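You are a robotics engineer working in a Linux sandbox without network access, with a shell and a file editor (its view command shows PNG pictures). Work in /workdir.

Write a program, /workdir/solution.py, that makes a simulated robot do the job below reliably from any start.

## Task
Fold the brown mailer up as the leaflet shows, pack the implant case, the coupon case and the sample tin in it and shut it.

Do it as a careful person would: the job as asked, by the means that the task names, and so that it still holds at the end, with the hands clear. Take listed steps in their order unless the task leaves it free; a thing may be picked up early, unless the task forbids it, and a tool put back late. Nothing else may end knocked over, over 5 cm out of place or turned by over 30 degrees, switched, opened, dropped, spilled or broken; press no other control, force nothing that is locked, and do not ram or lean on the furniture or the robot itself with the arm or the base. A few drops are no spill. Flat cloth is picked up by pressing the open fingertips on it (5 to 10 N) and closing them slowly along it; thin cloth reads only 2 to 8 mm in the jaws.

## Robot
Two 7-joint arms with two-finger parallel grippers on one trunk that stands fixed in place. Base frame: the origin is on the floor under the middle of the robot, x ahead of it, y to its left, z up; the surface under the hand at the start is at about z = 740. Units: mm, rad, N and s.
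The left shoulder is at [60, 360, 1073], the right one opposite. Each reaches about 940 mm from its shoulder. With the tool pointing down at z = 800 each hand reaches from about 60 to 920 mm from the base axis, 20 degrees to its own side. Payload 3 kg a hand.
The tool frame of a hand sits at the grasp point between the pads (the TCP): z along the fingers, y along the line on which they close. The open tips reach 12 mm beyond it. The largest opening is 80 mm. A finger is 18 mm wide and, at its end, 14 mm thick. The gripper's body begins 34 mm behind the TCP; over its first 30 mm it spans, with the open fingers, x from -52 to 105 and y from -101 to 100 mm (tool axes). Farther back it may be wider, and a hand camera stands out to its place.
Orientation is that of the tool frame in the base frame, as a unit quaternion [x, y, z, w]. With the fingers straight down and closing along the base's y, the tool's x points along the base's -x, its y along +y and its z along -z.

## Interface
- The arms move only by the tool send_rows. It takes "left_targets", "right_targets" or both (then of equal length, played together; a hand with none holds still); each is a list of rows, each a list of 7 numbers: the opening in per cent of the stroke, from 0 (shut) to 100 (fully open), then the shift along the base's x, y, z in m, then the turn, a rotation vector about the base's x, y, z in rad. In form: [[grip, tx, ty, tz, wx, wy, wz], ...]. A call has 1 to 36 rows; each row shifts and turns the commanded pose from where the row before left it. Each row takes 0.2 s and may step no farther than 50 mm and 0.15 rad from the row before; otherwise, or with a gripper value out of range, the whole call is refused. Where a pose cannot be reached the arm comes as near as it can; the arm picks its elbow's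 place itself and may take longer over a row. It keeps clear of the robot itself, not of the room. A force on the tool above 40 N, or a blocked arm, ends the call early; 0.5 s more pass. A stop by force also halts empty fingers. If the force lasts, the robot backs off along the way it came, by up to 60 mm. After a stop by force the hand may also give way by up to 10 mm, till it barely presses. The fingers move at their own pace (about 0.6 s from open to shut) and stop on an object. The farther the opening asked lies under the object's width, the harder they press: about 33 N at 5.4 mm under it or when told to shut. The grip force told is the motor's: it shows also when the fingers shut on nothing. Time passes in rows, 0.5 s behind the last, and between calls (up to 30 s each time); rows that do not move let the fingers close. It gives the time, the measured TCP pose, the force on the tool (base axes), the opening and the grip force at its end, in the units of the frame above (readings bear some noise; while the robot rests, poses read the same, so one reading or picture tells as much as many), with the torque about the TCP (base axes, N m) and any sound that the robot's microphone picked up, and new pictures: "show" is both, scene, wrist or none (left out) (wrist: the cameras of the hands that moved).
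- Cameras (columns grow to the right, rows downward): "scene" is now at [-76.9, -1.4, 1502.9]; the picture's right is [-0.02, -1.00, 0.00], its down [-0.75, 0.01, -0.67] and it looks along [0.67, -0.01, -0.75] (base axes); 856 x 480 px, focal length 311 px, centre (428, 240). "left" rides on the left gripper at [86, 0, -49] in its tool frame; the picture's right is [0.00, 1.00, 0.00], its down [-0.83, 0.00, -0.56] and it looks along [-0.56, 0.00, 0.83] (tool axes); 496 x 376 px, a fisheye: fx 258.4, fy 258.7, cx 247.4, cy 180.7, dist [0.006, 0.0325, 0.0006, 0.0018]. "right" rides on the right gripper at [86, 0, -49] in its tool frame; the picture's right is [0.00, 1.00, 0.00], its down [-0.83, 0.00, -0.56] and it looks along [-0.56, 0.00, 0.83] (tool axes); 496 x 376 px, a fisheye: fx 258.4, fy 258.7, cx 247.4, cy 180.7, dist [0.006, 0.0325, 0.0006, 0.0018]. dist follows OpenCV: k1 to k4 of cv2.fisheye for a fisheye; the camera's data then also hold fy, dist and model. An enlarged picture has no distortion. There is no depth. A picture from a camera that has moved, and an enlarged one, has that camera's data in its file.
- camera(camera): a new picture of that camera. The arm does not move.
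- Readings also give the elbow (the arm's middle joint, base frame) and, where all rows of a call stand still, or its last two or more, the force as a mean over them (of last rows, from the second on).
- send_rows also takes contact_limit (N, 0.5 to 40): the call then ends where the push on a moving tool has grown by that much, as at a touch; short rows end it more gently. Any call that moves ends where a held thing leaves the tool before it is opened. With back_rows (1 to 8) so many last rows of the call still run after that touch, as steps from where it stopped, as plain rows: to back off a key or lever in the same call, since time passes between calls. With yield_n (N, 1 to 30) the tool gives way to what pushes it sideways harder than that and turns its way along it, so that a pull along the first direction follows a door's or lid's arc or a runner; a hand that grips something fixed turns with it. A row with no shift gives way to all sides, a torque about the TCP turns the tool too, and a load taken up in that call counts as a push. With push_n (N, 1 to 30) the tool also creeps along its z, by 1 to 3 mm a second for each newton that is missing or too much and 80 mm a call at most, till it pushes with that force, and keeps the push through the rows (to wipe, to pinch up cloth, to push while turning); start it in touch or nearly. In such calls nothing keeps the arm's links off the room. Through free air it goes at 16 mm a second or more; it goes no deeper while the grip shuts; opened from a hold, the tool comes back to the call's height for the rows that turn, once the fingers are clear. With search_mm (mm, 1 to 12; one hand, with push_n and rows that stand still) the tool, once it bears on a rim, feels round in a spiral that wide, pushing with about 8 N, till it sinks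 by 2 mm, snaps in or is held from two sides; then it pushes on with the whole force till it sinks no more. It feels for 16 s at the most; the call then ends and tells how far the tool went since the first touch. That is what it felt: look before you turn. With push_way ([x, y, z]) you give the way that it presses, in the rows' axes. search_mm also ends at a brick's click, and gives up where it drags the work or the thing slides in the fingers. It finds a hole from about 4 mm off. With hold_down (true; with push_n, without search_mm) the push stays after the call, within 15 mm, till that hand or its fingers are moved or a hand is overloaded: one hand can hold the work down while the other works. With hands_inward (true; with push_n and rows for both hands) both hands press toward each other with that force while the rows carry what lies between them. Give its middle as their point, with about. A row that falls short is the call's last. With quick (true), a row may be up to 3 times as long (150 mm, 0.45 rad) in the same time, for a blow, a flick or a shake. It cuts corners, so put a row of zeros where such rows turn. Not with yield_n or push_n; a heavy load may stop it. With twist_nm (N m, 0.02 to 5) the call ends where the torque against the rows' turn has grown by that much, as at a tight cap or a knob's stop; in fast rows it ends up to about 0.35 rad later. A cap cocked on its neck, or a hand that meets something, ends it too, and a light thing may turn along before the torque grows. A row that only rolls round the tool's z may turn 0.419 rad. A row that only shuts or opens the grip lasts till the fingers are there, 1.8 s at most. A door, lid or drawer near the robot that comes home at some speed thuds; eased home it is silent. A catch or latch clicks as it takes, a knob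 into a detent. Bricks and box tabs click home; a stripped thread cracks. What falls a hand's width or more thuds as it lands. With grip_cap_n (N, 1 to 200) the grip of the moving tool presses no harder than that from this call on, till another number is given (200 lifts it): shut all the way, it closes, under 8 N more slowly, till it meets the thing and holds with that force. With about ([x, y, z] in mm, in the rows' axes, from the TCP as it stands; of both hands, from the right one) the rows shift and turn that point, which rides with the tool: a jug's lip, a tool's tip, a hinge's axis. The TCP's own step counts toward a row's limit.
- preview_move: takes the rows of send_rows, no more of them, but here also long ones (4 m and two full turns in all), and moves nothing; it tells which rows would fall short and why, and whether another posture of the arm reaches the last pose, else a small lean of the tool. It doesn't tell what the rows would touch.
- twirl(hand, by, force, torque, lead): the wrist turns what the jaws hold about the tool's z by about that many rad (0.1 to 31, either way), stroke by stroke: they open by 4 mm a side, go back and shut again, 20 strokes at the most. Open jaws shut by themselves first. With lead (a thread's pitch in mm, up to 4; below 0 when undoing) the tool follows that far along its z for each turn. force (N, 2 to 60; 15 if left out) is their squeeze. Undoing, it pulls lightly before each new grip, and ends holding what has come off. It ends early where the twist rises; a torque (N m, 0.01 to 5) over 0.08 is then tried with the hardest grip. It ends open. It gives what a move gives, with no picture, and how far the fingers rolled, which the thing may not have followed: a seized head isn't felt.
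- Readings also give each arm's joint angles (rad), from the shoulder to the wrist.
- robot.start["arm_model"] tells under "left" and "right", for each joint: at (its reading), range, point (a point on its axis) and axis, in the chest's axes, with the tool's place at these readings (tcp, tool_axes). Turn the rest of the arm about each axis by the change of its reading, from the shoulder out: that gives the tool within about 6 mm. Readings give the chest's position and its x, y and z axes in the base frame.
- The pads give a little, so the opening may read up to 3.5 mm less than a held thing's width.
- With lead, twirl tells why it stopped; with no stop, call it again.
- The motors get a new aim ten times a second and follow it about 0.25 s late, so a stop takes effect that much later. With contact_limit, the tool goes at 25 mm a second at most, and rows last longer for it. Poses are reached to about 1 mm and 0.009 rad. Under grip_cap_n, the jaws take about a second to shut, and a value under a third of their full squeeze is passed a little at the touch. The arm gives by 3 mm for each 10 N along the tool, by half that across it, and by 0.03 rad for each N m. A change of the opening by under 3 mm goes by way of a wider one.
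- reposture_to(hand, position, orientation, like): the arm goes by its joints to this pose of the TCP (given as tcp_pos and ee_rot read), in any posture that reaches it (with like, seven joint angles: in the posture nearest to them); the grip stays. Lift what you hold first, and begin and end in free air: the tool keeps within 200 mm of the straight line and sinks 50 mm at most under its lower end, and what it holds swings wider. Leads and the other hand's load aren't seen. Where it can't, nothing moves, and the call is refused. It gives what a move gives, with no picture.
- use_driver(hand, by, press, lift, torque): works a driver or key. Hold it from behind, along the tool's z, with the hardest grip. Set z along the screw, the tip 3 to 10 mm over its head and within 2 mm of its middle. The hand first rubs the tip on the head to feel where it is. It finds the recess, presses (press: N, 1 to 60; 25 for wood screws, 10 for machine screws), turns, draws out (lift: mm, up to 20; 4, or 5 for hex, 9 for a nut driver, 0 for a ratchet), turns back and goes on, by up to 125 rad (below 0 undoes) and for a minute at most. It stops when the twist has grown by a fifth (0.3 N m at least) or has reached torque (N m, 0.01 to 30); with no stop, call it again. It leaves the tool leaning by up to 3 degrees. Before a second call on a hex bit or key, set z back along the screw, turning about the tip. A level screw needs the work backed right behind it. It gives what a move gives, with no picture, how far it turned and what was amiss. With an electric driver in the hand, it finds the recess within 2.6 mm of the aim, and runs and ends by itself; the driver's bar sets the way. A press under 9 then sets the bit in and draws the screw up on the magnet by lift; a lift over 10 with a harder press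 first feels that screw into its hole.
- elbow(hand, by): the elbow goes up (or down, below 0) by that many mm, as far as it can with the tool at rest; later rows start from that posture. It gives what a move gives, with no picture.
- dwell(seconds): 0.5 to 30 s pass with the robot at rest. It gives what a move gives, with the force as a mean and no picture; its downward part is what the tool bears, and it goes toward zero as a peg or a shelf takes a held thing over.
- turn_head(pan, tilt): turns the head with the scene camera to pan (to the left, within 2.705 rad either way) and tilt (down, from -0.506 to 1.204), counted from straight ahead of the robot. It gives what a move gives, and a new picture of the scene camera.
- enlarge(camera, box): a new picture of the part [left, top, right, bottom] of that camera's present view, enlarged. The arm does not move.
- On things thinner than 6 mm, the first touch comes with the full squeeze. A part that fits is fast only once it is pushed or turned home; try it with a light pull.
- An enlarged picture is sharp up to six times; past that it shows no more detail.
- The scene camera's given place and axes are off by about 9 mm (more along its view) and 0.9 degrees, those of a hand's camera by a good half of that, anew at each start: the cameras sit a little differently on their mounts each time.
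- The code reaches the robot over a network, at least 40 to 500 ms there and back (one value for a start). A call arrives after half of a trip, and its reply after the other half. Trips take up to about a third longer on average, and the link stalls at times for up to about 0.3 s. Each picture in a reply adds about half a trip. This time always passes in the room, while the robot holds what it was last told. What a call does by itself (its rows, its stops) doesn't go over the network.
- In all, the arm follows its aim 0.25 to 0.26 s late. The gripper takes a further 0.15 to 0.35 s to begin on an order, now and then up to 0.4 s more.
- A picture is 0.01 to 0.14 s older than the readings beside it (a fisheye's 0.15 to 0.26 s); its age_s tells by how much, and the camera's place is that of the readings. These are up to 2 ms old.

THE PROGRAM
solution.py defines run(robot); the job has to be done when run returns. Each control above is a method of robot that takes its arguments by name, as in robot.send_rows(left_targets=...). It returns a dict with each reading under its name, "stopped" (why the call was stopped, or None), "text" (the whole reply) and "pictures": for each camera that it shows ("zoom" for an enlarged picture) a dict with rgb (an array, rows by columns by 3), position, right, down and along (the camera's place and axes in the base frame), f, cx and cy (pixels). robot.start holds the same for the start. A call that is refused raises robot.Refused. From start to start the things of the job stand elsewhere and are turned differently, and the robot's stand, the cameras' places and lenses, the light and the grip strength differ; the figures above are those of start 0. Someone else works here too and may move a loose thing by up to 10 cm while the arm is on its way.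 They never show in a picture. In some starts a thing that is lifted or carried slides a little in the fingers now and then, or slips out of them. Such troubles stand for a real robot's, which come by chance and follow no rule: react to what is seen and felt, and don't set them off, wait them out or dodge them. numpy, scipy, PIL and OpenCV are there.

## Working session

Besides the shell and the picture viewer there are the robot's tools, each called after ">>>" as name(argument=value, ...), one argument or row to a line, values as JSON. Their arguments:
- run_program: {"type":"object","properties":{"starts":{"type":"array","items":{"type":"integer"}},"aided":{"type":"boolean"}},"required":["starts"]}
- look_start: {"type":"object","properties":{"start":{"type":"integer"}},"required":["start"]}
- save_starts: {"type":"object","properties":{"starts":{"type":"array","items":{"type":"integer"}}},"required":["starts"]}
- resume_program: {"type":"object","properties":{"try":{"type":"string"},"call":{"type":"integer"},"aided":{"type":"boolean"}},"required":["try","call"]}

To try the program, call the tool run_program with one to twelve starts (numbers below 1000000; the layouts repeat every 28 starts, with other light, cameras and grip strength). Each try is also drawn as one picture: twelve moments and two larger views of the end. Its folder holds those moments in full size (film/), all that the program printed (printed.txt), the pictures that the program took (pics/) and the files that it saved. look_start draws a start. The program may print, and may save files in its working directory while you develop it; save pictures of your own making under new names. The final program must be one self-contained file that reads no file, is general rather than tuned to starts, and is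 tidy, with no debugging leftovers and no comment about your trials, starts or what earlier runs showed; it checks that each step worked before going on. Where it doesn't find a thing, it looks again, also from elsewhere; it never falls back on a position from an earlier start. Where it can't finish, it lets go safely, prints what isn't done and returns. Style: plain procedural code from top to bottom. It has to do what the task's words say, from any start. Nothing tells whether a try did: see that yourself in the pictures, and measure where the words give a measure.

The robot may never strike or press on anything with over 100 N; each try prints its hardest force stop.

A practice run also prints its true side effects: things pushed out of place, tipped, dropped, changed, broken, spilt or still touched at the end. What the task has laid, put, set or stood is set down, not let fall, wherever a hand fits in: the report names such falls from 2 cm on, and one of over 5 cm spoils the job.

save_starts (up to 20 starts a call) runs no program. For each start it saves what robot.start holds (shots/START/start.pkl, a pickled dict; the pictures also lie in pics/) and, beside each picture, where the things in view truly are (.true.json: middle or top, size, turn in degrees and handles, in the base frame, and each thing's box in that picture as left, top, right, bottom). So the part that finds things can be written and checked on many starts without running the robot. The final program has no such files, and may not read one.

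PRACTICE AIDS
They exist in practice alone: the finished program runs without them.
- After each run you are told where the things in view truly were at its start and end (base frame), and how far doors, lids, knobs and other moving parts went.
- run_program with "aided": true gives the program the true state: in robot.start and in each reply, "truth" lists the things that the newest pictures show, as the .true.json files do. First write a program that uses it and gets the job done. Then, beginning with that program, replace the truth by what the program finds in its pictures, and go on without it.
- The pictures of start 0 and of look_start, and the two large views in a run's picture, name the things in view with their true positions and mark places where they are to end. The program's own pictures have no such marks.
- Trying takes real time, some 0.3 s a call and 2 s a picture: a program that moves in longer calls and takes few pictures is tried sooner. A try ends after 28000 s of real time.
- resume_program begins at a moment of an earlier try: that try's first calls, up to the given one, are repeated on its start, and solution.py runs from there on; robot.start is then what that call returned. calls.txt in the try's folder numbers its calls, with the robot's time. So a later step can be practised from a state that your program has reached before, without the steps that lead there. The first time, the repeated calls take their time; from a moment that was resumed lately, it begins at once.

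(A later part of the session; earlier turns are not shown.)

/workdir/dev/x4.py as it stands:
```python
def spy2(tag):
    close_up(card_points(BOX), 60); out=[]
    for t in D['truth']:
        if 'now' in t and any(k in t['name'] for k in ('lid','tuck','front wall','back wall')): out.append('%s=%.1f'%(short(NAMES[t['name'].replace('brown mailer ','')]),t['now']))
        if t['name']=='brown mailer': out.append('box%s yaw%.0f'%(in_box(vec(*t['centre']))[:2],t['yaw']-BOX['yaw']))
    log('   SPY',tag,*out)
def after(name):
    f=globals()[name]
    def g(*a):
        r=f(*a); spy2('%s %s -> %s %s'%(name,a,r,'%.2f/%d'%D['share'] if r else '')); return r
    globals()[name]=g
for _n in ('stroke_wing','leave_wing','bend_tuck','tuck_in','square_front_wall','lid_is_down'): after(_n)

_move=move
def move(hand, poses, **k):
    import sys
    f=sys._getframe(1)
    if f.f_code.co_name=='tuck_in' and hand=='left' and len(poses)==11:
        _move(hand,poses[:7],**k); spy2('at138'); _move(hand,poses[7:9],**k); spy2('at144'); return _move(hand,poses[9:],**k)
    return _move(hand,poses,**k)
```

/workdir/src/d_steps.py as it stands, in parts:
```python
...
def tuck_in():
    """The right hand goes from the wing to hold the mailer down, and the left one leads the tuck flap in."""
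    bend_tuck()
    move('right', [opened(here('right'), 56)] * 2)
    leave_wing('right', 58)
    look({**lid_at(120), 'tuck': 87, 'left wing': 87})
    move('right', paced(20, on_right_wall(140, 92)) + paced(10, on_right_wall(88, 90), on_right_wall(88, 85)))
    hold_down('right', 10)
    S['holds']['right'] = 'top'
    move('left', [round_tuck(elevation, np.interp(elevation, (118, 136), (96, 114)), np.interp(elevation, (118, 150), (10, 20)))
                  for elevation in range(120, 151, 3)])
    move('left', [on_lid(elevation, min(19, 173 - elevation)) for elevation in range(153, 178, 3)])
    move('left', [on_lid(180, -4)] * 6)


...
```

```bash
cd /workdir; W=170 ./lg 108 21 | sed -n '/bend_tuck/,$p'
```

```text
#369 bend_tuck:1606 |l [-7.1 43.5 222. ] F[-0.3 -0.8 -0.5] w56.9 |r [57.8 26.8 123. ] F[0.3 0.4 3.5] w5
#370 bend_tuck:1607 |l [-5.7 -4. 143.5] F[0.5 2.9 1.8] w45.3 |r [57.5 26.1 122.6] F[-0.3 -3.4 1.2] w5
 SPY bend_tuck () -> None box[-0.8 -0. ] yaw-2 T=88.4 wR=172 Lid=34.9 wL=86.6 B=84
#372 tuck_in:1615 |l [-5.8 -5. 143.6] F[0.1 -2.2 1.8] w44.8 |r [58.2 27.1 122.5] F[0.2 -0.6 -0.3] w56.3
#373 leave_wing:1559 |l [-5.9 -5. 143.7] F[-0.9 -1. 1.7] w44.8 |r [166.8 30.3 122.3] F[0.4 -0.9 0.4] w56.3
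 SPY leave_wing ('right', 58) -> None box[-0.9 1. ] yaw-2 T=85.9 Lid=36.2 wL=86.9 wR=103.4 F=85.9 B=83.9
 share 0.95/167 at 498 8 -93 err u0.6 v-0.2 yaw-0.1 F=86/101 B=84/84 Lid=36/36 T=86/87 wL=87/87 tL=87/87 eBR=89/91 wR=103/103 oR=90/90 tR=85/85 iR=94/94
#376 tuck_in:1618 |l [-4. -6.4 143.8] F[-0.7 -1.6 4.2] w44.8 |r [86.8 -7.7 85.2] F[-0.2 0.7 1.1] w48
#377 tuck_in:1619 |l [-4. -6.3 143.7] F[0.2 -1.2 2.6] w44.8 |r [87.6 -7.7 81.5] F[-0.5 -0.2 -0.2] w48
#378 tuck_in:1619 |l [-4. -6.3 143.7] F[0.9 -1. 1.7] w44.8 |r [87.6 -7.6 81.2] F[0.2 -0.4 3.2] w48
#379 tuck_in:1619 |l [-4. -6.4 143.8] F[0.5 -1.8 1.9] w44.7 |r [86.9 -7.8 80.8] F[0.2 0.3 9.5] w48
#380 tuck_in:1621 |l [-4. -11. 109.] F[0.4 -2.2 2.8] w44.9 |r [86.9 -7.7 80.8] F[0.1 0.1 8.8] w48
 SPY at138 box[0.6 -0.2] yaw-0 T=104.7 wR=103.3 Lid=55.9 wL=88.3 F=85.9
#382 tuck_in:1621 |l [-4.9 -15. 101.1] F[-0.1 -1.8 2.3] w44.9 |r [87. -7.7 80.8] F[0.5 -0.4 10.3] w48
 SPY at144 box[0.6 -0.2] yaw-0 T=102.8 wR=103.3 Lid=62.7 F=85.9 wL=88.5
#384 tuck_in:1621 |l [-4.8 -15.8 94.3] F[-1.1 -1.5 4.7] w45.4 |r [87. -7.7 80.8] F[0.7 0. 10.6] w48
#385 tuck_in:1623 |l [-6.4 -24.8 95. ] F[-0.7 0.3 0.5] w45 |r [87. -7.7 80.8] F[-1.1 -0.4 9.7] w48 > ['stopped in row 3 (left hand): the held thing left the tool; the com
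#386 tuck_in:1623 |l [-4.4 -34.2 77.3] F[1.3 -1.1 1.8] w44.8 |r [87. -7.7 80.8] F[0.7 -0.8 10.2] w48
#387 tuck_in:1624 |l [-4.9 -34.2 73.9] F[1.5 0.5 3.5] w44.7 |r [87. -7.7 80.8] F[0.2 0.2 9.7] w48
 SPY tuck_in () -> None box[0.6 -0.2] yaw-0 Lid=95.8 wR=103.3 T=82.5 F=83 wL=89.1
#389 square_front_wall:1630 |l [-30.8 -88.7 54.7] F[-0.5 -0.5 -0.3] w0.2 |r [86.9 -7.7 80.8] F[-0.3 -0.3 10.5] w48
#390 square_front_wall:1631 |l [-30.5 -77.3 55.2] F[0.6 -0.3 0.7] w0.2 |r [86.9 -7.7 80.8] F[0.3 -0.4 10. ] w48
#391 square_front_wall:1632 |l [-30.8 -65.5 55.9] F[0. -2.9 -0.2] w0.2 |r [86.9 -7.6 80.8] F[-0.7 0.2 9.6] w48.2
#392 square_front_wall:1633 |l [-29.4 -87.7 57.1] F[-0.4 0.8 -0.8] w0.2 |r [86.9 -7.6 80.7] F[-0.1 0.4 10.4] w48.2
 SPY square_front_wall () -> None box[0.6 0.8] yaw-0 wR=103.3 F=89.7 T=83.3 Lid=95.8
 share 0.97/222 at 499 7 -93 err u0.2 v0.4 yaw-0 eFL=89/90 eBL=89/90 wL=89/90 oL=90/90 tL=87/87 iL=93/92 eFR=90/89 eBR=89/91 oR=90/90 tR=86/85 iR=94/94
#403 lid_is_down:1640 |l [-230.3 -0.3 105.2] F[0.1 0.2 0.5] w80.2 |r [410.3 -47.3 247.4] F[0.1 0.2 -0.1] w48.1
 SPY lid_is_down () -> True 0.97/222 box[0.2 0.4] yaw-0 wL=89.1
```

```bash
cd /workdir; sed -i 's/(96, 114))/(96, 118))/' src/d_steps.py; ./mk hook extra=dev/x4.py
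```

```text
(no output)
```

>>> run_program(
  starts=[28,30,34,40,35,41,57,59,60,65,66,67],
  aided=true,
)

```text
start 28: the program ran to its end; ended at 938 s after 434 calls; force stops 0; side effects: none; picture: runs/109_start28/film.png
truly, at the start (base frame, mm): brown mailer middle [606.0, -51.0, 741.0], turned -137.0 degrees; implant case middle [514.0, 335.0, 749.0], turned -148.0 degrees; brown mailer inside top [608.0, -54.0, 743.0], turned -137.0 degrees; coupon case middle [526.0, -368.0, 748.0], turned -28.0 degrees; sample tin middle [550.0, -275.0, 749.0], turned -90.0 degrees; brown mailer left front ear middle [631.0, 87.0, 741.0], turned to -0.0 degrees (shut 90.0, open 0.0); brown mailer right inner wall middle [457.0, -189.0, 741.0], turned to -0.0 degrees (shut 90.0, open 0.0); brown mailer right wall top middle [484.0, -164.0, 741.0], turned to -0.0 degrees (shut 90.0, open 0.0); brown mailer right back ear middle [580.0, -190.0, 741.0], turned to 0.0 degrees (shut 90.0, open 0.0); brown mailer left inner wall middle [754.0, 86.0, 741.0], turned to -0.0 degrees (shut 90.0, open 0.0); brown mailer left wall top middle [727.0, 61.0, 741.0], turned to -0.0 degrees (shut 90.0, open 0.0); brown mailer right outer wall middle [512.0, -138.0, 741.0], turned to -0.0 degrees (shut 90.0, open 0.0); brown mailer left outer wall middle [699.0, 36.0, 741.0], turned to -0.0 degrees (shut 90.0, open 0.0); brown mailer right lid wing middle [642.0, -249.0, 741.0], turned to 0.0 degrees (shut 90.0, open 0.0); brown mailer front wall middle [547.0, 11.0, 741.0], turned to 0.0 degrees (shut 90.0, open 0.0); brown mailer right front ear middle [465.0, -66.0, 741.0], turned to -0.0 degrees (shut 90.0, open 0.0)
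truly, at the end (base frame, mm): brown mailer middle [496.0, 3.0, 741.0], turned -92.0 degrees; brown mailer left wall top middle [499.0, 93.0, 810.0], turned to 93.8 degrees (shut 90.0, open 0.0); brown mailer right wall top middle [494.0, -88.0, 810.0], turned to 94.3 degrees (shut 90.0, open 0.0); brown mailer left outer wall middle [499.0, 96.0, 776.0], turned to 89.6 degrees (shut 90.0, open 0.0); brown mailer left lid wing middle [501.0, 85.0, 786.0], turned to 89.1 degrees (shut 90.0, open 0.0); brown mailer right outer wall middle [494.0, -91.0, 776.0], turned to 89.6 degrees (shut 90.0, open 0.0); brown mailer left inner wall middle [498.0, 89.0, 776.0], turned to 85.6 degrees (shut 90.0, open 0.0); brown mailer right inner wall middle [494.0, -84.0, 776.0], turned to 85.1 degrees (shut 90.0, open 0.0); brown mailer right lid wing middle [497.0, -74.0, 787.0], turned to 103.2 degrees (shut 90.0, open 0.0); brown mailer lid middle [499.0, 3.0, 812.0], turned to 89.7 degrees (shut 90.0, open 0.0)
truly, parts that move: brown mailer left front ear turns from 90 (shut) to 0 (open) degrees: -0 at the start, -29.1 to 172 on the way, 89.5 at the end; brown mailer right inner wall turns from 90 (shut) to 0 (open) degrees: -0 at the start, -0 to 111 on the way, 85.1 at the end; brown mailer right wall top turns from 90 (shut) to 0 (open) degrees: -0 at the start, -0.5 to 99.1 on the way, 94.3 at the end; brown mailer right back ear turns from 90 (shut) to 0 (open) degrees: 0 at the start, -3.9 to 141.1 on the way, 89.4 at the end; brown mailer left inner wall turns from 90 (shut) to 0 (open) degrees: -0 at the start, -0 to 111.1 on the way, 85.6 at the end; brown mailer left wall top turns from 90 (shut) to 0 (open) degrees: -0 at the start, -0.5 to 98.4 on the way,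 93.8 at the end; brown mailer right outer wall turns from 90 (shut) to 0 (open) degrees: -0 at the start, -0.9 to 90.4 on the way, 89.6 at the end; brown mailer left outer wall turns from 90 (shut) to 0 (open) degrees: -0 at the start, -2.1 to 90.3 on the way, 89.6 at the end
The mailer is folded, packed and shut.

start 30: the program ran to its end; ended at 1051 s after 461 calls; force stops 0; side effects: none; picture: runs/109_start30/film.png
truly, at the start (base frame, mm): brown mailer middle [434.0, -125.0, 741.0], turned -68.0 degrees; implant case middle [415.0, 258.0, 749.0], turned 120.0 degrees; brown mailer inside top [437.0, -124.0, 743.0], turned -68.0 degrees; coupon case middle [505.0, -458.0, 748.0], turned -38.0 degrees; sample tin middle [626.0, -309.0, 749.0], turned 70.0 degrees; brown mailer left lid wing middle [552.0, 37.0, 741.0], turned to 0.0 degrees (shut 90.0, open 0.0); brown mailer left back ear middle [471.0, 11.0, 741.0], turned to 0.0 degrees (shut 90.0, open 0.0); brown mailer lid middle [592.0, -62.0, 741.0], turned to -0.0 degrees (shut 90.0, open 0.0); brown mailer tuck flap middle [667.0, -33.0, 741.0], turned to -0.0 degrees (shut 90.0, open 0.0); brown mailer back wall middle [514.0, -93.0, 741.0], turned to -0.0 degrees (shut 90.0, open 0.0); brown mailer left outer wall middle [387.0, -6.0, 741.0], turned to -0.0 degrees (shut 90.0, open 0.0); brown mailer left wall top middle [373.0, 29.0, 741.0], turned to -0.0 degrees (shut 90.0, open 0.0); brown mailer left inner wall middle [359.0, 64.0, 741.0], turned to -0.0 degrees (shut 90.0, open 0.0); brown mailer right lid wing middle [631.0, -163.0, 741.0], turned to 0.0 degrees (shut 90.0, open 0.0); brown mailer right inner wall middle [508.0, -314.0, 741.0], turned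 to -0.0 degrees (shut 90.0, open 0.0); brown mailer right back ear middle [554.0, -199.0, 741.0], turned to 0.0 degrees (shut 90.0, open 0.0)
truly, at the end (base frame, mm): brown mailer middle [506.0, 9.0, 741.0], turned -94.0 degrees; brown mailer left wall top middle [513.0, 99.0, 810.0], turned to 92.7 degrees (shut 90.0, open 0.0); brown mailer right wall top middle [499.0, -81.0, 810.0], turned to 93.8 degrees (shut 90.0, open 0.0); brown mailer left outer wall middle [513.0, 102.0, 776.0], turned to 89.6 degrees (shut 90.0, open 0.0); brown mailer left lid wing middle [518.0, 91.0, 785.0], turned to 89.1 degrees (shut 90.0, open 0.0); brown mailer left inner wall middle [513.0, 95.0, 777.0], turned to 86.7 degrees (shut 90.0, open 0.0); brown mailer right outer wall middle [499.0, -84.0, 776.0], turned to 89.6 degrees (shut 90.0, open 0.0); brown mailer right front ear middle [471.0, -79.0, 774.0], turned to 89.5 degrees (shut 90.0, open 0.0); brown mailer right inner wall middle [499.0, -77.0, 776.0], turned to 85.6 degrees (shut 90.0, open 0.0); brown mailer right lid wing middle [506.0, -67.0, 786.0], turned to 103.2 degrees (shut 90.0, open 0.0); brown mailer lid middle [511.0, 9.0, 811.0], turned to 92.7 degrees (shut 90.0, open 0.0); brown mailer tuck flap middle [460.0, 13.0, 780.0], turned to 86.7 degrees (shut 90.0, open 0.0); brown mailer front wall middle [455.0, 13.0, 776.0], turned to 91.1 degrees (shut 90.0, open 0.0)
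truly, parts that move: brown mailer left lid wing turns from 90 (shut) to 0 (open) degrees: 0 at the start, -1.9 to 101.6 on the way, 89.1 at the end; brown mailer left back ear turns from 90 (shut) to 0 (open) degrees: 0 at the start, -5.2 to 143.6 on the way, 89.4 at the end; brown mailer lid turns from 90 (shut) to 0 (open) degrees: -0 at the start, -103.8 to 92.8 on the way, 92.7 at the end; brown mailer tuck flap turns from 90 (shut) to 0 (open) degrees: -0 at the start, -0 to 114.6 on the way, 86.7 at the end; brown mailer back wall turns from 90 (shut) to 0 (open) degrees: -0 at the start, -2.5 to 138.1 on the way, 86.8 at the end; brown mailer left outer wall turns from 90 (shut) to 0 (open) degrees: -0 at the start, -0.6 to 90.4 on the way, 89.6 at the end; brown mailer left wall top turns from 90 (shut) to 0 (open) degrees: -0 at the start, -0.8 to 98 on the way, 92.7 at the end; brown mailer left inner wall turns from 90 (shut) to 0 (open) degrees: -0 at the start, -0.4 to 109.7 on the way, 86.7 at the end
The mailer is folded, packed and shut.

start 34: the program ran to its end; ended at 950 s after 452 calls; force stops 0; side effects: none; picture: runs/109_start34/film.png
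truly, at the start (base frame, mm): brown mailer middle [517.0, 119.0, 741.0], turned -36.0 degrees; implant case middle [422.0, 420.0, 749.0], turned 44.0 degrees; brown mailer inside top [520.0, 122.0, 743.0], turned -36.0 degrees; coupon case middle [374.0, -243.0, 748.0], turned -114.0 degrees; sample tin middle [455.0, -145.0, 749.0], turned 100.0 degrees; leaflet middle [845.0, 25.0, 873.0], turned -98.0 degrees; brown mailer right inner wall middle [680.0, -1.0, 741.0], turned to -0.0 degrees (shut 90.0, open 0.0); brown mailer right wall top middle [651.0, 20.0, 741.0], turned to -0.0 degrees (shut 90.0, open 0.0); brown mailer right front ear middle [558.0, -16.0, 741.0], turned to -0.0 degrees (shut 90.0, open 0.0); brown mailer left back ear middle [477.0, 254.0, 741.0], turned to 0.0 degrees (shut 90.0, open 0.0); brown mailer right outer wall middle [620.0, 43.0, 741.0], turned to -0.0 degrees (shut 90.0, open 0.0); brown mailer left lid wing middle [532.0, 319.0, 741.0], turned to 0.0 degrees (shut 90.0, open 0.0); brown mailer left outer wall middle [414.0, 195.0, 741.0], turned to -0.0 degrees (shut 90.0, open 0.0); brown mailer left wall top middle [384.0, 217.0, 741.0], turned to -0.0 degrees (shut 90.0, open 0.0); brown mailer back wall middle [568.0, 188.0, 741.0], turned to -0.0 degrees (shut 90.0, open 0.0); brown mailer left inner wall middle [354.0, 239.0, 741.0], turned to -0.0 degrees (shut 90.0, open 0.0)
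truly, at the end (base frame, mm): brown mailer middle [502.0, 9.0, 741.0], turned -91.0 degrees; brown mailer left wall top middle [504.0, 99.0, 810.0], turned to 93.6 degrees (shut 90.0, open 0.0); brown mailer right wall top middle [500.0, -82.0, 810.0], turned to 94.3 degrees (shut 90.0, open 0.0); brown mailer left outer wall middle [505.0, 102.0, 776.0], turned to 89.6 degrees (shut 90.0, open 0.0); brown mailer left lid wing middle [510.0, 91.0, 785.0], turned to 89.1 degrees (shut 90.0, open 0.0); brown mailer left inner wall middle [504.0, 95.0, 776.0], turned to 85.7 degrees (shut 90.0, open 0.0); brown mailer right outer wall middle [500.0, -85.0, 776.0], turned to 89.6 degrees (shut 90.0, open 0.0); brown mailer right inner wall middle [500.0, -78.0, 776.0], turned to 85.1 degrees (shut 90.0, open 0.0); brown mailer right lid wing middle [506.0, -68.0, 786.0], turned to 103.2 degrees (shut 90.0, open 0.0); brown mailer lid middle [507.0, 8.0, 810.0], turned to 92.7 degrees (shut 90.0, open 0.0); brown mailer tuck flap middle [456.0, 10.0, 780.0], turned to 86.7 degrees (shut 90.0, open 0.0)
truly, parts that move: brown mailer right inner wall turns from 90 (shut) to 0 (open) degrees: -0 at the start, -0 to 108.2 on the way, 85.1 at the end; brown mailer right wall top turns from 90 (shut) to 0 (open) degrees: -0 at the start, -0.5 to 99.1 on the way, 94.3 at the end; brown mailer right front ear turns from 90 (shut) to 0 (open) degrees: -0 at the start, -28.8 to 172 on the way, 89.5 at the end; brown mailer left back ear turns from 90 (shut) to 0 (open) degrees: 0 at the start, -3.5 to 143.2 on the way, 89.4 at the end; brown mailer right outer wall turns from 90 (shut) to 0 (open) degrees: -0 at the start, -2.4 to 90.3 on the way, 89.6 at the end; brown mailer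 left lid wing turns from 90 (shut) to 0 (open) degrees: 0 at the start, -1.2 to 107.7 on the way, 89.1 at the end; brown mailer left outer wall turns from 90 (shut) to 0 (open) degrees: -0 at the start, -2.4 to 90.4 on the way, 89.6 at the end; brown mailer left wall top turns from 90 (shut) to 0 (open) degrees: -0 at the start, -0.5 to 99 on the way, 93.6 at the end
The mailer is folded, packed and shut.

start 40: the program ran to its end; ended at 242 s after 127 calls; force stops 3, the hardest at 40 N; side effects: none; picture: runs/109_start40/film.png
truly, at the start (base frame, mm): brown mailer middle [435.0, 159.0, 741.0], turned -117.0 degrees; implant case middle [548.0, 456.0, 749.0], turned -129.0 degrees; brown mailer inside top [438.0, 157.0, 743.0], turned -117.0 degrees; coupon case middle [470.0, -252.0, 748.0], turned 87.0 degrees; sample tin middle [374.0, -111.0, 749.0], turned 126.0 degrees; brown mailer left inner wall middle [526.0, 339.0, 741.0], turned to -0.0 degrees (shut 90.0, open 0.0); brown mailer left wall top middle [510.0, 307.0, 741.0], turned to -0.0 degrees (shut 90.0, open 0.0); brown mailer left outer wall middle [493.0, 273.0, 741.0], turned to -0.0 degrees (shut 90.0, open 0.0); brown mailer right inner wall middle [343.0, -22.0, 741.0], turned to -0.0 degrees (shut 90.0, open 0.0); brown mailer right wall top middle [360.0, 11.0, 741.0], turned to -0.0 degrees (shut 90.0, open 0.0); brown mailer left back ear middle [561.0, 221.0, 741.0], turned to 0.0 degrees (shut 90.0, open 0.0); brown mailer right back ear middle [459.0, 20.0, 741.0], turned to 0.0 degrees (shut 90.0, open 0.0); brown mailer left front ear middle [410.0, 297.0, 741.0], turned to -0.0 degrees (shut 90.0, open 0.0); brown mailer right outer wall middle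 [377.0, 44.0, 741.0], turned to -0.0 degrees (shut 90.0, open 0.0); brown mailer right lid wing middle [538.0, -14.0, 741.0], turned to 0.0 degrees (shut 90.0, open 0.0); brown mailer left lid wing middle [635.0, 178.0, 741.0], turned to 0.0 degrees (shut 90.0, open 0.0)
truly, at the end (base frame, mm): brown mailer middle [378.0, 2.0, 742.0], turned -93.0 degrees; implant case middle [667.0, 464.0, 749.0], turned 179.0 degrees; brown mailer inside top [382.0, 2.0, 743.0], turned -93.0 degrees; coupon case middle [471.0, -359.0, 748.0], turned 0.0 degrees; sample tin middle [592.0, -315.0, 749.0], turned 96.0 degrees; brown mailer left inner wall middle [388.0, 204.0, 742.0], turned to 0.0 degrees (shut 90.0, open 0.0); brown mailer right inner wall middle [369.0, -201.0, 742.0], turned to 0.0 degrees (shut 90.0, open 0.0); brown mailer left wall top middle [386.0, 167.0, 742.0], turned to 0.0 degrees (shut 90.0, open 0.0); brown mailer right wall top middle [371.0, -164.0, 742.0], turned to 0.0 degrees (shut 90.0, open 0.0); brown mailer left outer wall middle [384.0, 130.0, 742.0], turned to 0.0 degrees (shut 90.0, open 0.0); brown mailer right outer wall middle [372.0, -126.0, 742.0], turned to -0.0 degrees (shut 90.0, open 0.0); brown mailer right back ear middle [458.0, -115.0, 742.0], turned to 0.0 degrees (shut 90.0, open 0.0); brown mailer left back ear middle [468.0, 110.0, 742.0], turned to 0.0 degrees (shut 90.0, open 0.0); brown mailer right lid wing middle [543.0, -113.0, 742.0], turned to 0.0 degrees (shut 90.0, open 0.0); brown mailer left front ear middle [299.0, 118.0, 741.0], turned to -0.0 degrees (shut 90.0, open 0.0); brown mailer left lid wing middle [553.0, 101.0, 742.0], turned to 0.0 degrees (shut 90.0, open 0.0)
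truly, parts that move: brown mailer left inner wall turns from 90 (shut) to 0 (open) degrees: -0 at the start, -0 to -0 on the way, 0 at the end; brown mailer left wall top turns from 90 (shut) to 0 (open) degrees: -0 at the start, -0 to -0 on the way, 0 at the end; brown mailer left outer wall turns from 90 (shut) to 0 (open) degrees: -0 at the start, -0 to -0 on the way, 0 at the end; brown mailer right inner wall turns from 90 (shut) to 0 (open) degrees: -0 at the start, -0 to -0 on the way, 0 at the end; brown mailer right wall top turns from 90 (shut) to 0 (open) degrees: -0 at the start, -0 to -0 on the way, 0 at the end; brown mailer left back ear turns from 90 (shut) to 0 (open) degrees: 0 at the start, 0 to 0 on the way, 0 at the end; brown mailer right back ear turns from 90 (shut) to 0 (open) degrees: 0 at the start, 0 to 0 on the way, 0 at the end; brown mailer left front ear turns from 90 (shut) to 0 (open) degrees: -0 at the start, -0 to 0.1 on the way, -0 at the end
Trying to slide the blank to the table's edge: a move was stopped (stopped in row 20 (left hand): the force on the tool passed its limit at 40 N (the readings are from after the stop); the commanded pose is now the measured one).
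Trying to slide the blank to the table's edge: a move was stopped (stopped in row 8 (left hand): the force on the tool passed its limit at 40 N (the readings are from after the stop); the commanded pose is now the measured one).
Trying to slide the blank to the table's edge: a move was stopped (stopped in row 21 (left hand): the force on the tool passed its limit at 40 N (the readings are from after the stop); the commanded pose is now the measured one).
Not done: I could not slide the blank to the table's edge (a move was stopped (stopped in row 21 (left hand): the force on the tool passed its limit at 40 N (the readings are from after the stop); the commanded pose is now the measured one)), nor do the steps after it.

start 35: the program ran to its end; ended at 1017 s after 432 calls; force stops 0; side effects: none; picture: runs/109_start35/film.png
truly, at the start (base frame, mm): brown mailer middle [525.0, -39.0, 741.0], turned -118.0 degrees; implant case middle [474.0, 211.0, 749.0], turned -47.0 degrees; brown mailer inside top [528.0, -41.0, 743.0], turned -118.0 degrees; coupon case middle [445.0, -315.0, 748.0], turned -5.0 degrees; sample tin middle [536.0, -346.0, 749.0], turned 5.0 degrees; brown mailer right lid wing middle [624.0, -214.0, 741.0], turned to 0.0 degrees (shut 90.0, open 0.0); brown mailer left front ear middle [504.0, 101.0, 741.0], turned to -0.0 degrees (shut 90.0, open 0.0); brown mailer front wall middle [449.0, 2.0, 741.0], turned to 0.0 degrees (shut 90.0, open 0.0); brown mailer right back ear middle [546.0, -178.0, 741.0], turned to 0.0 degrees (shut 90.0, open 0.0); brown mailer left outer wall middle [585.0, 74.0, 741.0], turned to -0.0 degrees (shut 90.0, open 0.0); brown mailer left wall top middle [603.0, 107.0, 741.0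], turned to -0.0 degrees (shut 90.0, open 0.0); brown mailer right inner wall middle [429.0, -217.0, 741.0], turned to -0.0 degrees (shut 90.0, open 0.0); brown mailer left inner wall middle [621.0, 140.0, 741.0], turned to -0.0 degrees (shut 90.0, open 0.0); brown mailer right wall top middle [446.0, -185.0, 741.0], turned to -0.0 degrees (shut 90.0, open 0.0); brown mailer left back ear middle [653.0, 21.0, 741.0], turned to 0.0 degrees (shut 90.0, open 0.0); brown mailer lid middle [675.0, -119.0, 741.0], turned to -0.0 degrees (shut 90.0, open 0.0)
truly, at the end (base frame, mm): brown mailer middle [501.0, 9.0, 741.0], turned -94.0 degrees; brown mailer left wall top middle [508.0, 99.0, 810.0], turned to 93.5 degrees (shut 90.0, open 0.0); brown mailer right wall top middle [495.0, -81.0, 810.0], turned to 94.7 degrees (shut 90.0, open 0.0); brown mailer left outer wall middle [508.0, 102.0, 776.0], turned to 89.6 degrees (shut 90.0, open 0.0); brown mailer left lid wing middle [509.0, 91.0, 786.0], turned to 89.1 degrees (shut 90.0, open 0.0); brown mailer left inner wall middle [508.0, 95.0, 776.0], turned to 85.9 degrees (shut 90.0, open 0.0); brown mailer right outer wall middle [495.0, -84.0, 776.0], turned to 89.6 degrees (shut 90.0, open 0.0); brown mailer right front ear middle [467.0, -79.0, 774.0], turned to 89.5 degrees (shut 90.0, open 0.0); brown mailer right inner wall middle [495.0, -77.0, 776.0], turned to 84.7 degrees (shut 90.0, open 0.0); brown mailer right lid wing middle [498.0, -67.0, 787.0], turned to 103.2 degrees (shut 90.0, open 0.0); brown mailer lid middle [503.0, 9.0, 811.0], turned to 89.3 degrees (shut 90.0, open 0.0); brown mailer tuck flap middle [453.0, 12.0, 781.0], turned to 90.4 degrees (shut 90.0, open 0.0); brown mailer front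 wall middle [450.0, 13.0, 776.0], turned to 90.5 degrees (shut 90.0, open 0.0)
truly, parts that move: brown mailer right lid wing turns from 90 (shut) to 0 (open) degrees: 0 at the start, -0.2 to 172 on the way, 103.2 at the end; brown mailer left front ear turns from 90 (shut) to 0 (open) degrees: -0 at the start, -33.8 to 172 on the way, 89.5 at the end; brown mailer front wall turns from 90 (shut) to 0 (open) degrees: 0 at the start, -5.7 to 150.7 on the way, 90.5 at the end; brown mailer right back ear turns from 90 (shut) to 0 (open) degrees: 0 at the start, -4.9 to 140.8 on the way, 89.5 at the end; brown mailer left outer wall turns from 90 (shut) to 0 (open) degrees: -0 at the start, -0.2 to 90.4 on the way, 89.6 at the end; brown mailer left wall top turns from 90 (shut) to 0 (open) degrees: -0 at the start, -0.5 to 98.5 on the way, 93.5 at the end; brown mailer right inner wall turns from 90 (shut) to 0 (open) degrees: -0 at the start, -0 to 111.4 on the way, 84.7 at the end; brown mailer left inner wall turns from 90 (shut) to 0 (open) degrees: -0 at the start, -0 to 110.2 on the way, 85.9 at the end
The mailer is folded, packed and shut.

start 41: the program ran to its end; ended at 980 s after 419 calls; force stops 1, the hardest at 40 N; side effects: none; picture: runs/109_start41/film.png
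truly, at the start (base frame, mm): brown mailer middle [507.0, 42.0, 741.0], turned -115.0 degrees; implant case middle [521.0, 401.0, 749.0], turned -108.0 degrees; brown mailer inside top [511.0, 40.0, 743.0], turned -115.0 degrees; coupon case middle [466.0, -266.0, 748.0], turned -75.0 degrees; sample tin middle [633.0, -331.0, 749.0], turned -96.0 degrees; brown mailer right inner wall middle [422.0, -142.0, 741.0], turned to -0.0 degrees (shut 90.0, open 0.0); brown mailer right back ear middle [536.0, -96.0, 741.0], turned to 0.0 degrees (shut 90.0, open 0.0); brown mailer right wall top middle [437.0, -108.0, 741.0], turned to -0.0 degrees (shut 90.0, open 0.0); brown mailer right lid wing middle [616.0, -127.0, 741.0], turned to 0.0 degrees (shut 90.0, open 0.0); brown mailer right outer wall middle [453.0, -74.0, 741.0], turned to -0.0 degrees (shut 90.0, open 0.0); brown mailer left front ear middle [478.0, 180.0, 741.0], turned to -0.0 degrees (shut 90.0, open 0.0); brown mailer left outer wall middle [561.0, 158.0, 741.0], turned to -0.0 degrees (shut 90.0, open 0.0); brown mailer left wall top middle [577.0, 193.0, 741.0], turned to -0.0 degrees (shut 90.0, open 0.0); brown mailer front wall middle [429.0, 78.0, 741.0], turned to 0.0 degrees (shut 90.0, open 0.0); brown mailer left inner wall middle [592.0, 226.0, 741.0], turned to -0.0 degrees (shut 90.0, open 0.0); brown mailer right front ear middle [383.0, -24.0, 741.0], turned to -0.0 degrees (shut 90.0, open 0.0)
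truly, at the end (base frame, mm): brown mailer middle [508.0, 7.0, 741.0], turned -93.0 degrees; brown mailer left wall top middle [513.0, 97.0, 810.0], turned to 93.5 degrees (shut 90.0, open 0.0); brown mailer right wall top middle [503.0, -83.0, 810.0], turned to 94.7 degrees (shut 90.0, open 0.0); brown mailer left outer wall middle [513.0, 101.0, 776.0], turned to 89.6 degrees (shut 90.0, open 0.0); brown mailer left lid wing middle [515.0, 90.0, 785.0], turned to 89.1 degrees (shut 90.0, open 0.0); brown mailer left inner wall middle [513.0, 94.0, 776.0], turned to 85.9 degrees (shut 90.0, open 0.0); brown mailer right outer wall middle [503.0, -86.0, 776.0], turned to 89.6 degrees (shut 90.0, open 0.0); brown mailer right front ear middle [475.0, -81.0, 774.0], turned to 89.5 degrees (shut 90.0, open 0.0); brown mailer right inner wall middle [503.0, -79.0, 776.0], turned to 84.7 degrees (shut 90.0, open 0.0); brown mailer right lid wing middle [506.0, -69.0, 786.0], turned to 103.2 degrees (shut 90.0, open 0.0); brown mailer lid middle [510.0, 7.0, 811.0], turned to 89.7 degrees (shut 90.0, open 0.0); brown mailer tuck flap middle [460.0, 10.0, 780.0], turned to 90.0 degrees (shut 90.0, open 0.0)
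truly, parts that move: brown mailer right inner wall turns from 90 (shut) to 0 (open) degrees: -0 at the start, -0.1 to 109.8 on the way, 84.7 at the end; brown mailer right back ear turns from 90 (shut) to 0 (open) degrees: 0 at the start, -1.7 to 140.6 on the way, 89.5 at the end; brown mailer right wall top turns from 90 (shut) to 0 (open) degrees: -0 at the start, -0.5 to 96.2 on the way, 94.7 at the end; brown mailer right lid wing turns from 90 (shut) to 0 (open) degrees: 0 at the start, -0.4 to 172 on the way, 103.2 at the end; brown mailer right outer wall turns from 90 (shut) to 0 (open) degrees: -0 at the start, -2.3 to 90.4 on the way, 89.6 at the end; brown mailer left front ear turns from 90 (shut) to 0 (open) degrees: -0 at the start, -29.7 to 172 on the way, 89.5 at the end; brown mailer left outer wall turns from 90 (shut) to 0 (open) degrees: -0 at the start, -2 to 90.3 on the way, 89.6 at the end; brown mailer left wall top turns from 90 (shut) to 0 (open) degrees: -0 at the start, -0.5 to 99 on the way, 93.5 at the end
The mailer is folded, packed and shut.

start 57: the program ran to its end; ended at 896 s after 458 calls; force stops 0; side effects: none; picture: runs/109_start57/film.png
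truly, at the start (base frame, mm): brown mailer middle [415.0, 44.0, 741.0], turned -87.0 degrees; implant case middle [334.0, 316.0, 749.0], turned 72.0 degrees; brown mailer inside top [419.0, 44.0, 743.0], turned -87.0 degrees; coupon case middle [433.0, -270.0, 748.0], turned 51.0 degrees; sample tin middle [537.0, -147.0, 749.0], turned -161.0 degrees; brown mailer left inner wall middle [405.0, 247.0, 741.0], turned to -0.0 degrees (shut 90.0, open 0.0); brown mailer left back ear middle [494.0, 161.0, 741.0], turned to 0.0 degrees (shut 90.0, open 0.0); brown mailer left lid wing middle [579.0, 160.0, 741.0], turned to 0.0 degrees (shut 90.0, open 0.0); brown mailer left wall top middle [407.0, 210.0, 741.0], turned to -0.0 degrees (shut 90.0, open 0.0); brown mailer left outer wall middle [409.0, 172.0, 741.0], turned to -0.0 degrees (shut 90.0, open 0.0); brown mailer right inner wall middle [425.0, -158.0, 741.0], turned to -0.0 degrees (shut 90.0, open 0.0); brown mailer right wall top middle [424.0, -121.0, 741.0], turned to -0.0 degrees (shut 90.0, open 0.0); brown mailer lid middle [585.0, 53.0, 741.0], turned to -0.0 degrees (shut 90.0, open 0.0); brown mailer back wall middle [501.0, 49.0, 741.0], turned to -0.0 degrees (shut 90.0, open 0.0); brown mailer left front ear middle [325.0, 153.0, 741.0], turned to -0.0 degrees (shut 90.0, open 0.0); brown mailer right outer wall middle [422.0, -84.0, 741.0], turned to -0.0 degrees (shut 90.0, open 0.0)
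truly, at the end (base frame, mm): brown mailer middle [498.0, 1.0, 741.0], turned -93.0 degrees; brown mailer right wall top middle [492.0, -89.0, 810.0], turned to 94.4 degrees (shut 90.0, open 0.0); brown mailer left wall top middle [503.0, 91.0, 810.0], turned to 93.1 degrees (shut 90.0, open 0.0); brown mailer right outer wall middle [492.0, -92.0, 776.0], turned to 89.6 degrees (shut 90.0, open 0.0); brown mailer left outer wall middle [503.0, 95.0, 776.0], turned to 89.6 degrees (shut 90.0, open 0.0); brown mailer left lid wing middle [505.0, 83.0, 786.0], turned to 89.1 degrees (shut 90.0, open 0.0); brown mailer left inner wall middle [503.0, 88.0, 777.0], turned to 86.3 degrees (shut 90.0, open 0.0); brown mailer right inner wall middle [492.0, -85.0, 776.0], turned to 85.0 degrees (shut 90.0, open 0.0); brown mailer right lid wing middle [495.0, -75.0, 786.0], turned to 103.2 degrees (shut 90.0, open 0.0); brown mailer lid middle [499.0, 1.0, 811.0], turned to 89.6 degrees (shut 90.0, open 0.0)
truly, parts that move: brown mailer left inner wall turns from 90 (shut) to 0 (open) degrees: -0 at the start, -0 to 111.8 on the way, 86.3 at the end; brown mailer left back ear turns from 90 (shut) to 0 (open) degrees: 0 at the start, -5.6 to 142.7 on the way, 89.5 at the end; brown mailer left lid wing turns from 90 (shut) to 0 (open) degrees: 0 at the start, -1 to 108 on the way, 89.1 at the end; brown mailer left wall top turns from 90 (shut) to 0 (open) degrees: -0 at the start, -0.5 to 97.9 on the way, 93.1 at the end; brown mailer left outer wall turns from 90 (shut) to 0 (open) degrees: -0 at the start, -0.9 to 90.4 on the way, 89.6 at the end; brown mailer right inner wall turns from 90 (shut) to 0 (open) degrees: -0 at the start, -0 to 112 on the way, 85 at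 the end; brown mailer right wall top turns from 90 (shut) to 0 (open) degrees: -0 at the start, -0.5 to 99.2 on the way, 94.4 at the end; brown mailer lid turns from 90 (shut) to 0 (open) degrees: -0 at the start, -104.1 to 89.6 on the way, 89.6 at the end
The mailer is folded, packed and shut.

start 59: the program ran to its end; ended at 931 s after 452 calls; force stops 1, the hardest at 40 N; side effects: none; picture: runs/109_start59/film.png
truly, at the start (base frame, mm): brown mailer middle [482.0, 165.0, 741.0], turned -117.0 degrees; implant case middle [550.0, 508.0, 749.0], turned 137.0 degrees; brown mailer inside top [486.0, 163.0, 743.0], turned -117.0 degrees; coupon case middle [488.0, -122.0, 748.0], turned 92.0 degrees; sample tin middle [522.0, -339.0, 749.0], turned 122.0 degrees; brown mailer left front ear middle [458.0, 304.0, 741.0], turned to -0.0 degrees (shut 90.0, open 0.0); brown mailer left wall top middle [557.0, 313.0, 741.0], turned to -0.0 degrees (shut 90.0, open 0.0); brown mailer left inner wall middle [574.0, 346.0, 741.0], turned to -0.0 degrees (shut 90.0, open 0.0); brown mailer left outer wall middle [540.0, 279.0, 741.0], turned to -0.0 degrees (shut 90.0, open 0.0); brown mailer right lid wing middle [585.0, -8.0, 741.0], turned to 0.0 degrees (shut 90.0, open 0.0); brown mailer left back ear middle [609.0, 227.0, 741.0], turned to 0.0 degrees (shut 90.0, open 0.0); brown mailer front wall middle [406.0, 204.0, 741.0], turned to 0.0 degrees (shut 90.0, open 0.0); brown mailer right back ear middle [507.0, 26.0, 741.0], turned to 0.0 degrees (shut 90.0, open 0.0); brown mailer tuck flap middle [706.0, 51.0, 741.0], turned to -0.0 degrees (shut 90.0, open 0.0); brown mailer lid middle [634.0, 88.0, 741.0], turned to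 -0.0 degrees (shut 90.0, open 0.0); brown mailer back wall middle [559.0, 126.0, 741.0], turned to -0.0 degrees (shut 90.0, open 0.0)
truly, at the end (base frame, mm): brown mailer middle [504.0, 3.0, 741.0], turned -92.0 degrees; brown mailer left wall top middle [508.0, 93.0, 810.0], turned to 93.8 degrees (shut 90.0, open 0.0); brown mailer right wall top middle [501.0, -87.0, 810.0], turned to 94.3 degrees (shut 90.0, open 0.0); brown mailer left outer wall middle [508.0, 96.0, 776.0], turned to 89.6 degrees (shut 90.0, open 0.0); brown mailer right outer wall middle [500.0, -91.0, 776.0], turned to 89.6 degrees (shut 90.0, open 0.0); brown mailer left lid wing middle [511.0, 85.0, 785.0], turned to 89.1 degrees (shut 90.0, open 0.0); brown mailer left inner wall middle [508.0, 89.0, 776.0], turned to 85.6 degrees (shut 90.0, open 0.0); brown mailer right inner wall middle [501.0, -84.0, 776.0], turned to 85.1 degrees (shut 90.0, open 0.0); brown mailer right lid wing middle [505.0, -74.0, 786.0], turned to 103.2 degrees (shut 90.0, open 0.0); brown mailer lid middle [507.0, 3.0, 811.0], turned to 91.1 degrees (shut 90.0, open 0.0)
truly, parts that move: brown mailer left front ear turns from 90 (shut) to 0 (open) degrees: -0 at the start, -31.4 to 172 on the way, 89.5 at the end; brown mailer left wall top turns from 90 (shut) to 0 (open) degrees: -0 at the start, -0.5 to 98.3 on the way, 93.8 at the end; brown mailer left inner wall turns from 90 (shut) to 0 (open) degrees: -0 at the start, -0 to 111 on the way, 85.6 at the end; brown mailer left outer wall turns from 90 (shut) to 0 (open) degrees: -0 at the start, -1.1 to 90.4 on the way, 89.6 at the end; brown mailer right lid wing turns from 90 (shut) to 0 (open) degrees: 0 at the start, -0.2 to 172 on the way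, 103.2 at the end; brown mailer left back ear turns from 90 (shut) to 0 (open) degrees: 0 at the start, -1.9 to 141.5 on the way, 89.4 at the end; brown mailer front wall turns from 90 (shut) to 0 (open) degrees: 0 at the start, -5.5 to 150.2 on the way, 90.9 at the end; brown mailer right back ear turns from 90 (shut) to 0 (open) degrees: 0 at the start, -2.6 to 143 on the way, 89.4 at the end
Trying to start the right wall: the right wall has not begun to rise.
Trying to seat the left wall: a move was stopped (stopped in row 3 (left hand): the force on the tool passed its limit at 40 N (the readings are from after the stop); the commanded pose is now the measured one).
The mailer is folded, packed and shut.

start 60: the program ran to its end; ended at 957 s after 440 calls; force stops 0; side effects: none; picture: runs/109_start60/film.png
truly, at the start (base frame, mm): brown mailer middle [414.0, 40.0, 741.0], turned -64.0 degrees; implant case middle [417.0, 318.0, 749.0], turned -158.0 degrees; brown mailer inside top [418.0, 41.0, 743.0], turned -64.0 degrees; coupon case middle [356.0, -284.0, 748.0], turned 89.0 degrees; sample tin middle [401.0, -400.0, 749.0], turned -127.0 degrees; brown mailer right inner wall middle [502.0, -143.0, 741.0], turned to -0.0 degrees (shut 90.0, open 0.0); brown mailer right wall top middle [486.0, -110.0, 741.0], turned to -0.0 degrees (shut 90.0, open 0.0); leaflet middle [827.0, 6.0, 873.0], turned -96.0 degrees; brown mailer right outer wall middle [470.0, -76.0, 741.0], turned to -0.0 degrees (shut 90.0, open 0.0); brown mailer tuck flap middle [640.0, 149.0, 741.0], turned to -0.0 degrees (shut 90.0, open 0.0); brown mailer right front ear middle [387.0, -98.0, 741.0], turned to -0.0 degrees (shut 90.0, open 0.0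); brown mailer lid middle [568.0, 114.0, 741.0], turned to -0.0 degrees (shut 90.0, open 0.0); brown mailer right back ear middle [539.0, -25.0, 741.0], turned to 0.0 degrees (shut 90.0, open 0.0); brown mailer right lid wing middle [614.0, 17.0, 741.0], turned to 0.0 degrees (shut 90.0, open 0.0); brown mailer left lid wing middle [520.0, 210.0, 741.0], turned to 0.0 degrees (shut 90.0, open 0.0); brown mailer back wall middle [492.0, 77.0, 741.0], turned to -0.0 degrees (shut 90.0, open 0.0)
truly, at the end (base frame, mm): brown mailer middle [495.0, 0.0, 741.0], turned -94.0 degrees; brown mailer right wall top middle [488.0, -90.0, 810.0], turned to 94.5 degrees (shut 90.0, open 0.0); brown mailer left wall top middle [502.0, 90.0, 810.0], turned to 94.0 degrees (shut 90.0, open 0.0); brown mailer right outer wall middle [488.0, -94.0, 776.0], turned to 89.6 degrees (shut 90.0, open 0.0); brown mailer left outer wall middle [502.0, 93.0, 776.0], turned to 89.6 degrees (shut 90.0, open 0.0); brown mailer right inner wall middle [489.0, -87.0, 776.0], turned to 84.9 degrees (shut 90.0, open 0.0); brown mailer left lid wing middle [506.0, 81.0, 786.0], turned to 89.1 degrees (shut 90.0, open 0.0); brown mailer left inner wall middle [502.0, 86.0, 776.0], turned to 85.4 degrees (shut 90.0, open 0.0); brown mailer right lid wing middle [494.0, -77.0, 787.0], turned to 103.2 degrees (shut 90.0, open 0.0); brown mailer lid middle [500.0, -1.0, 811.0], turned to 91.5 degrees (shut 90.0, open 0.0)
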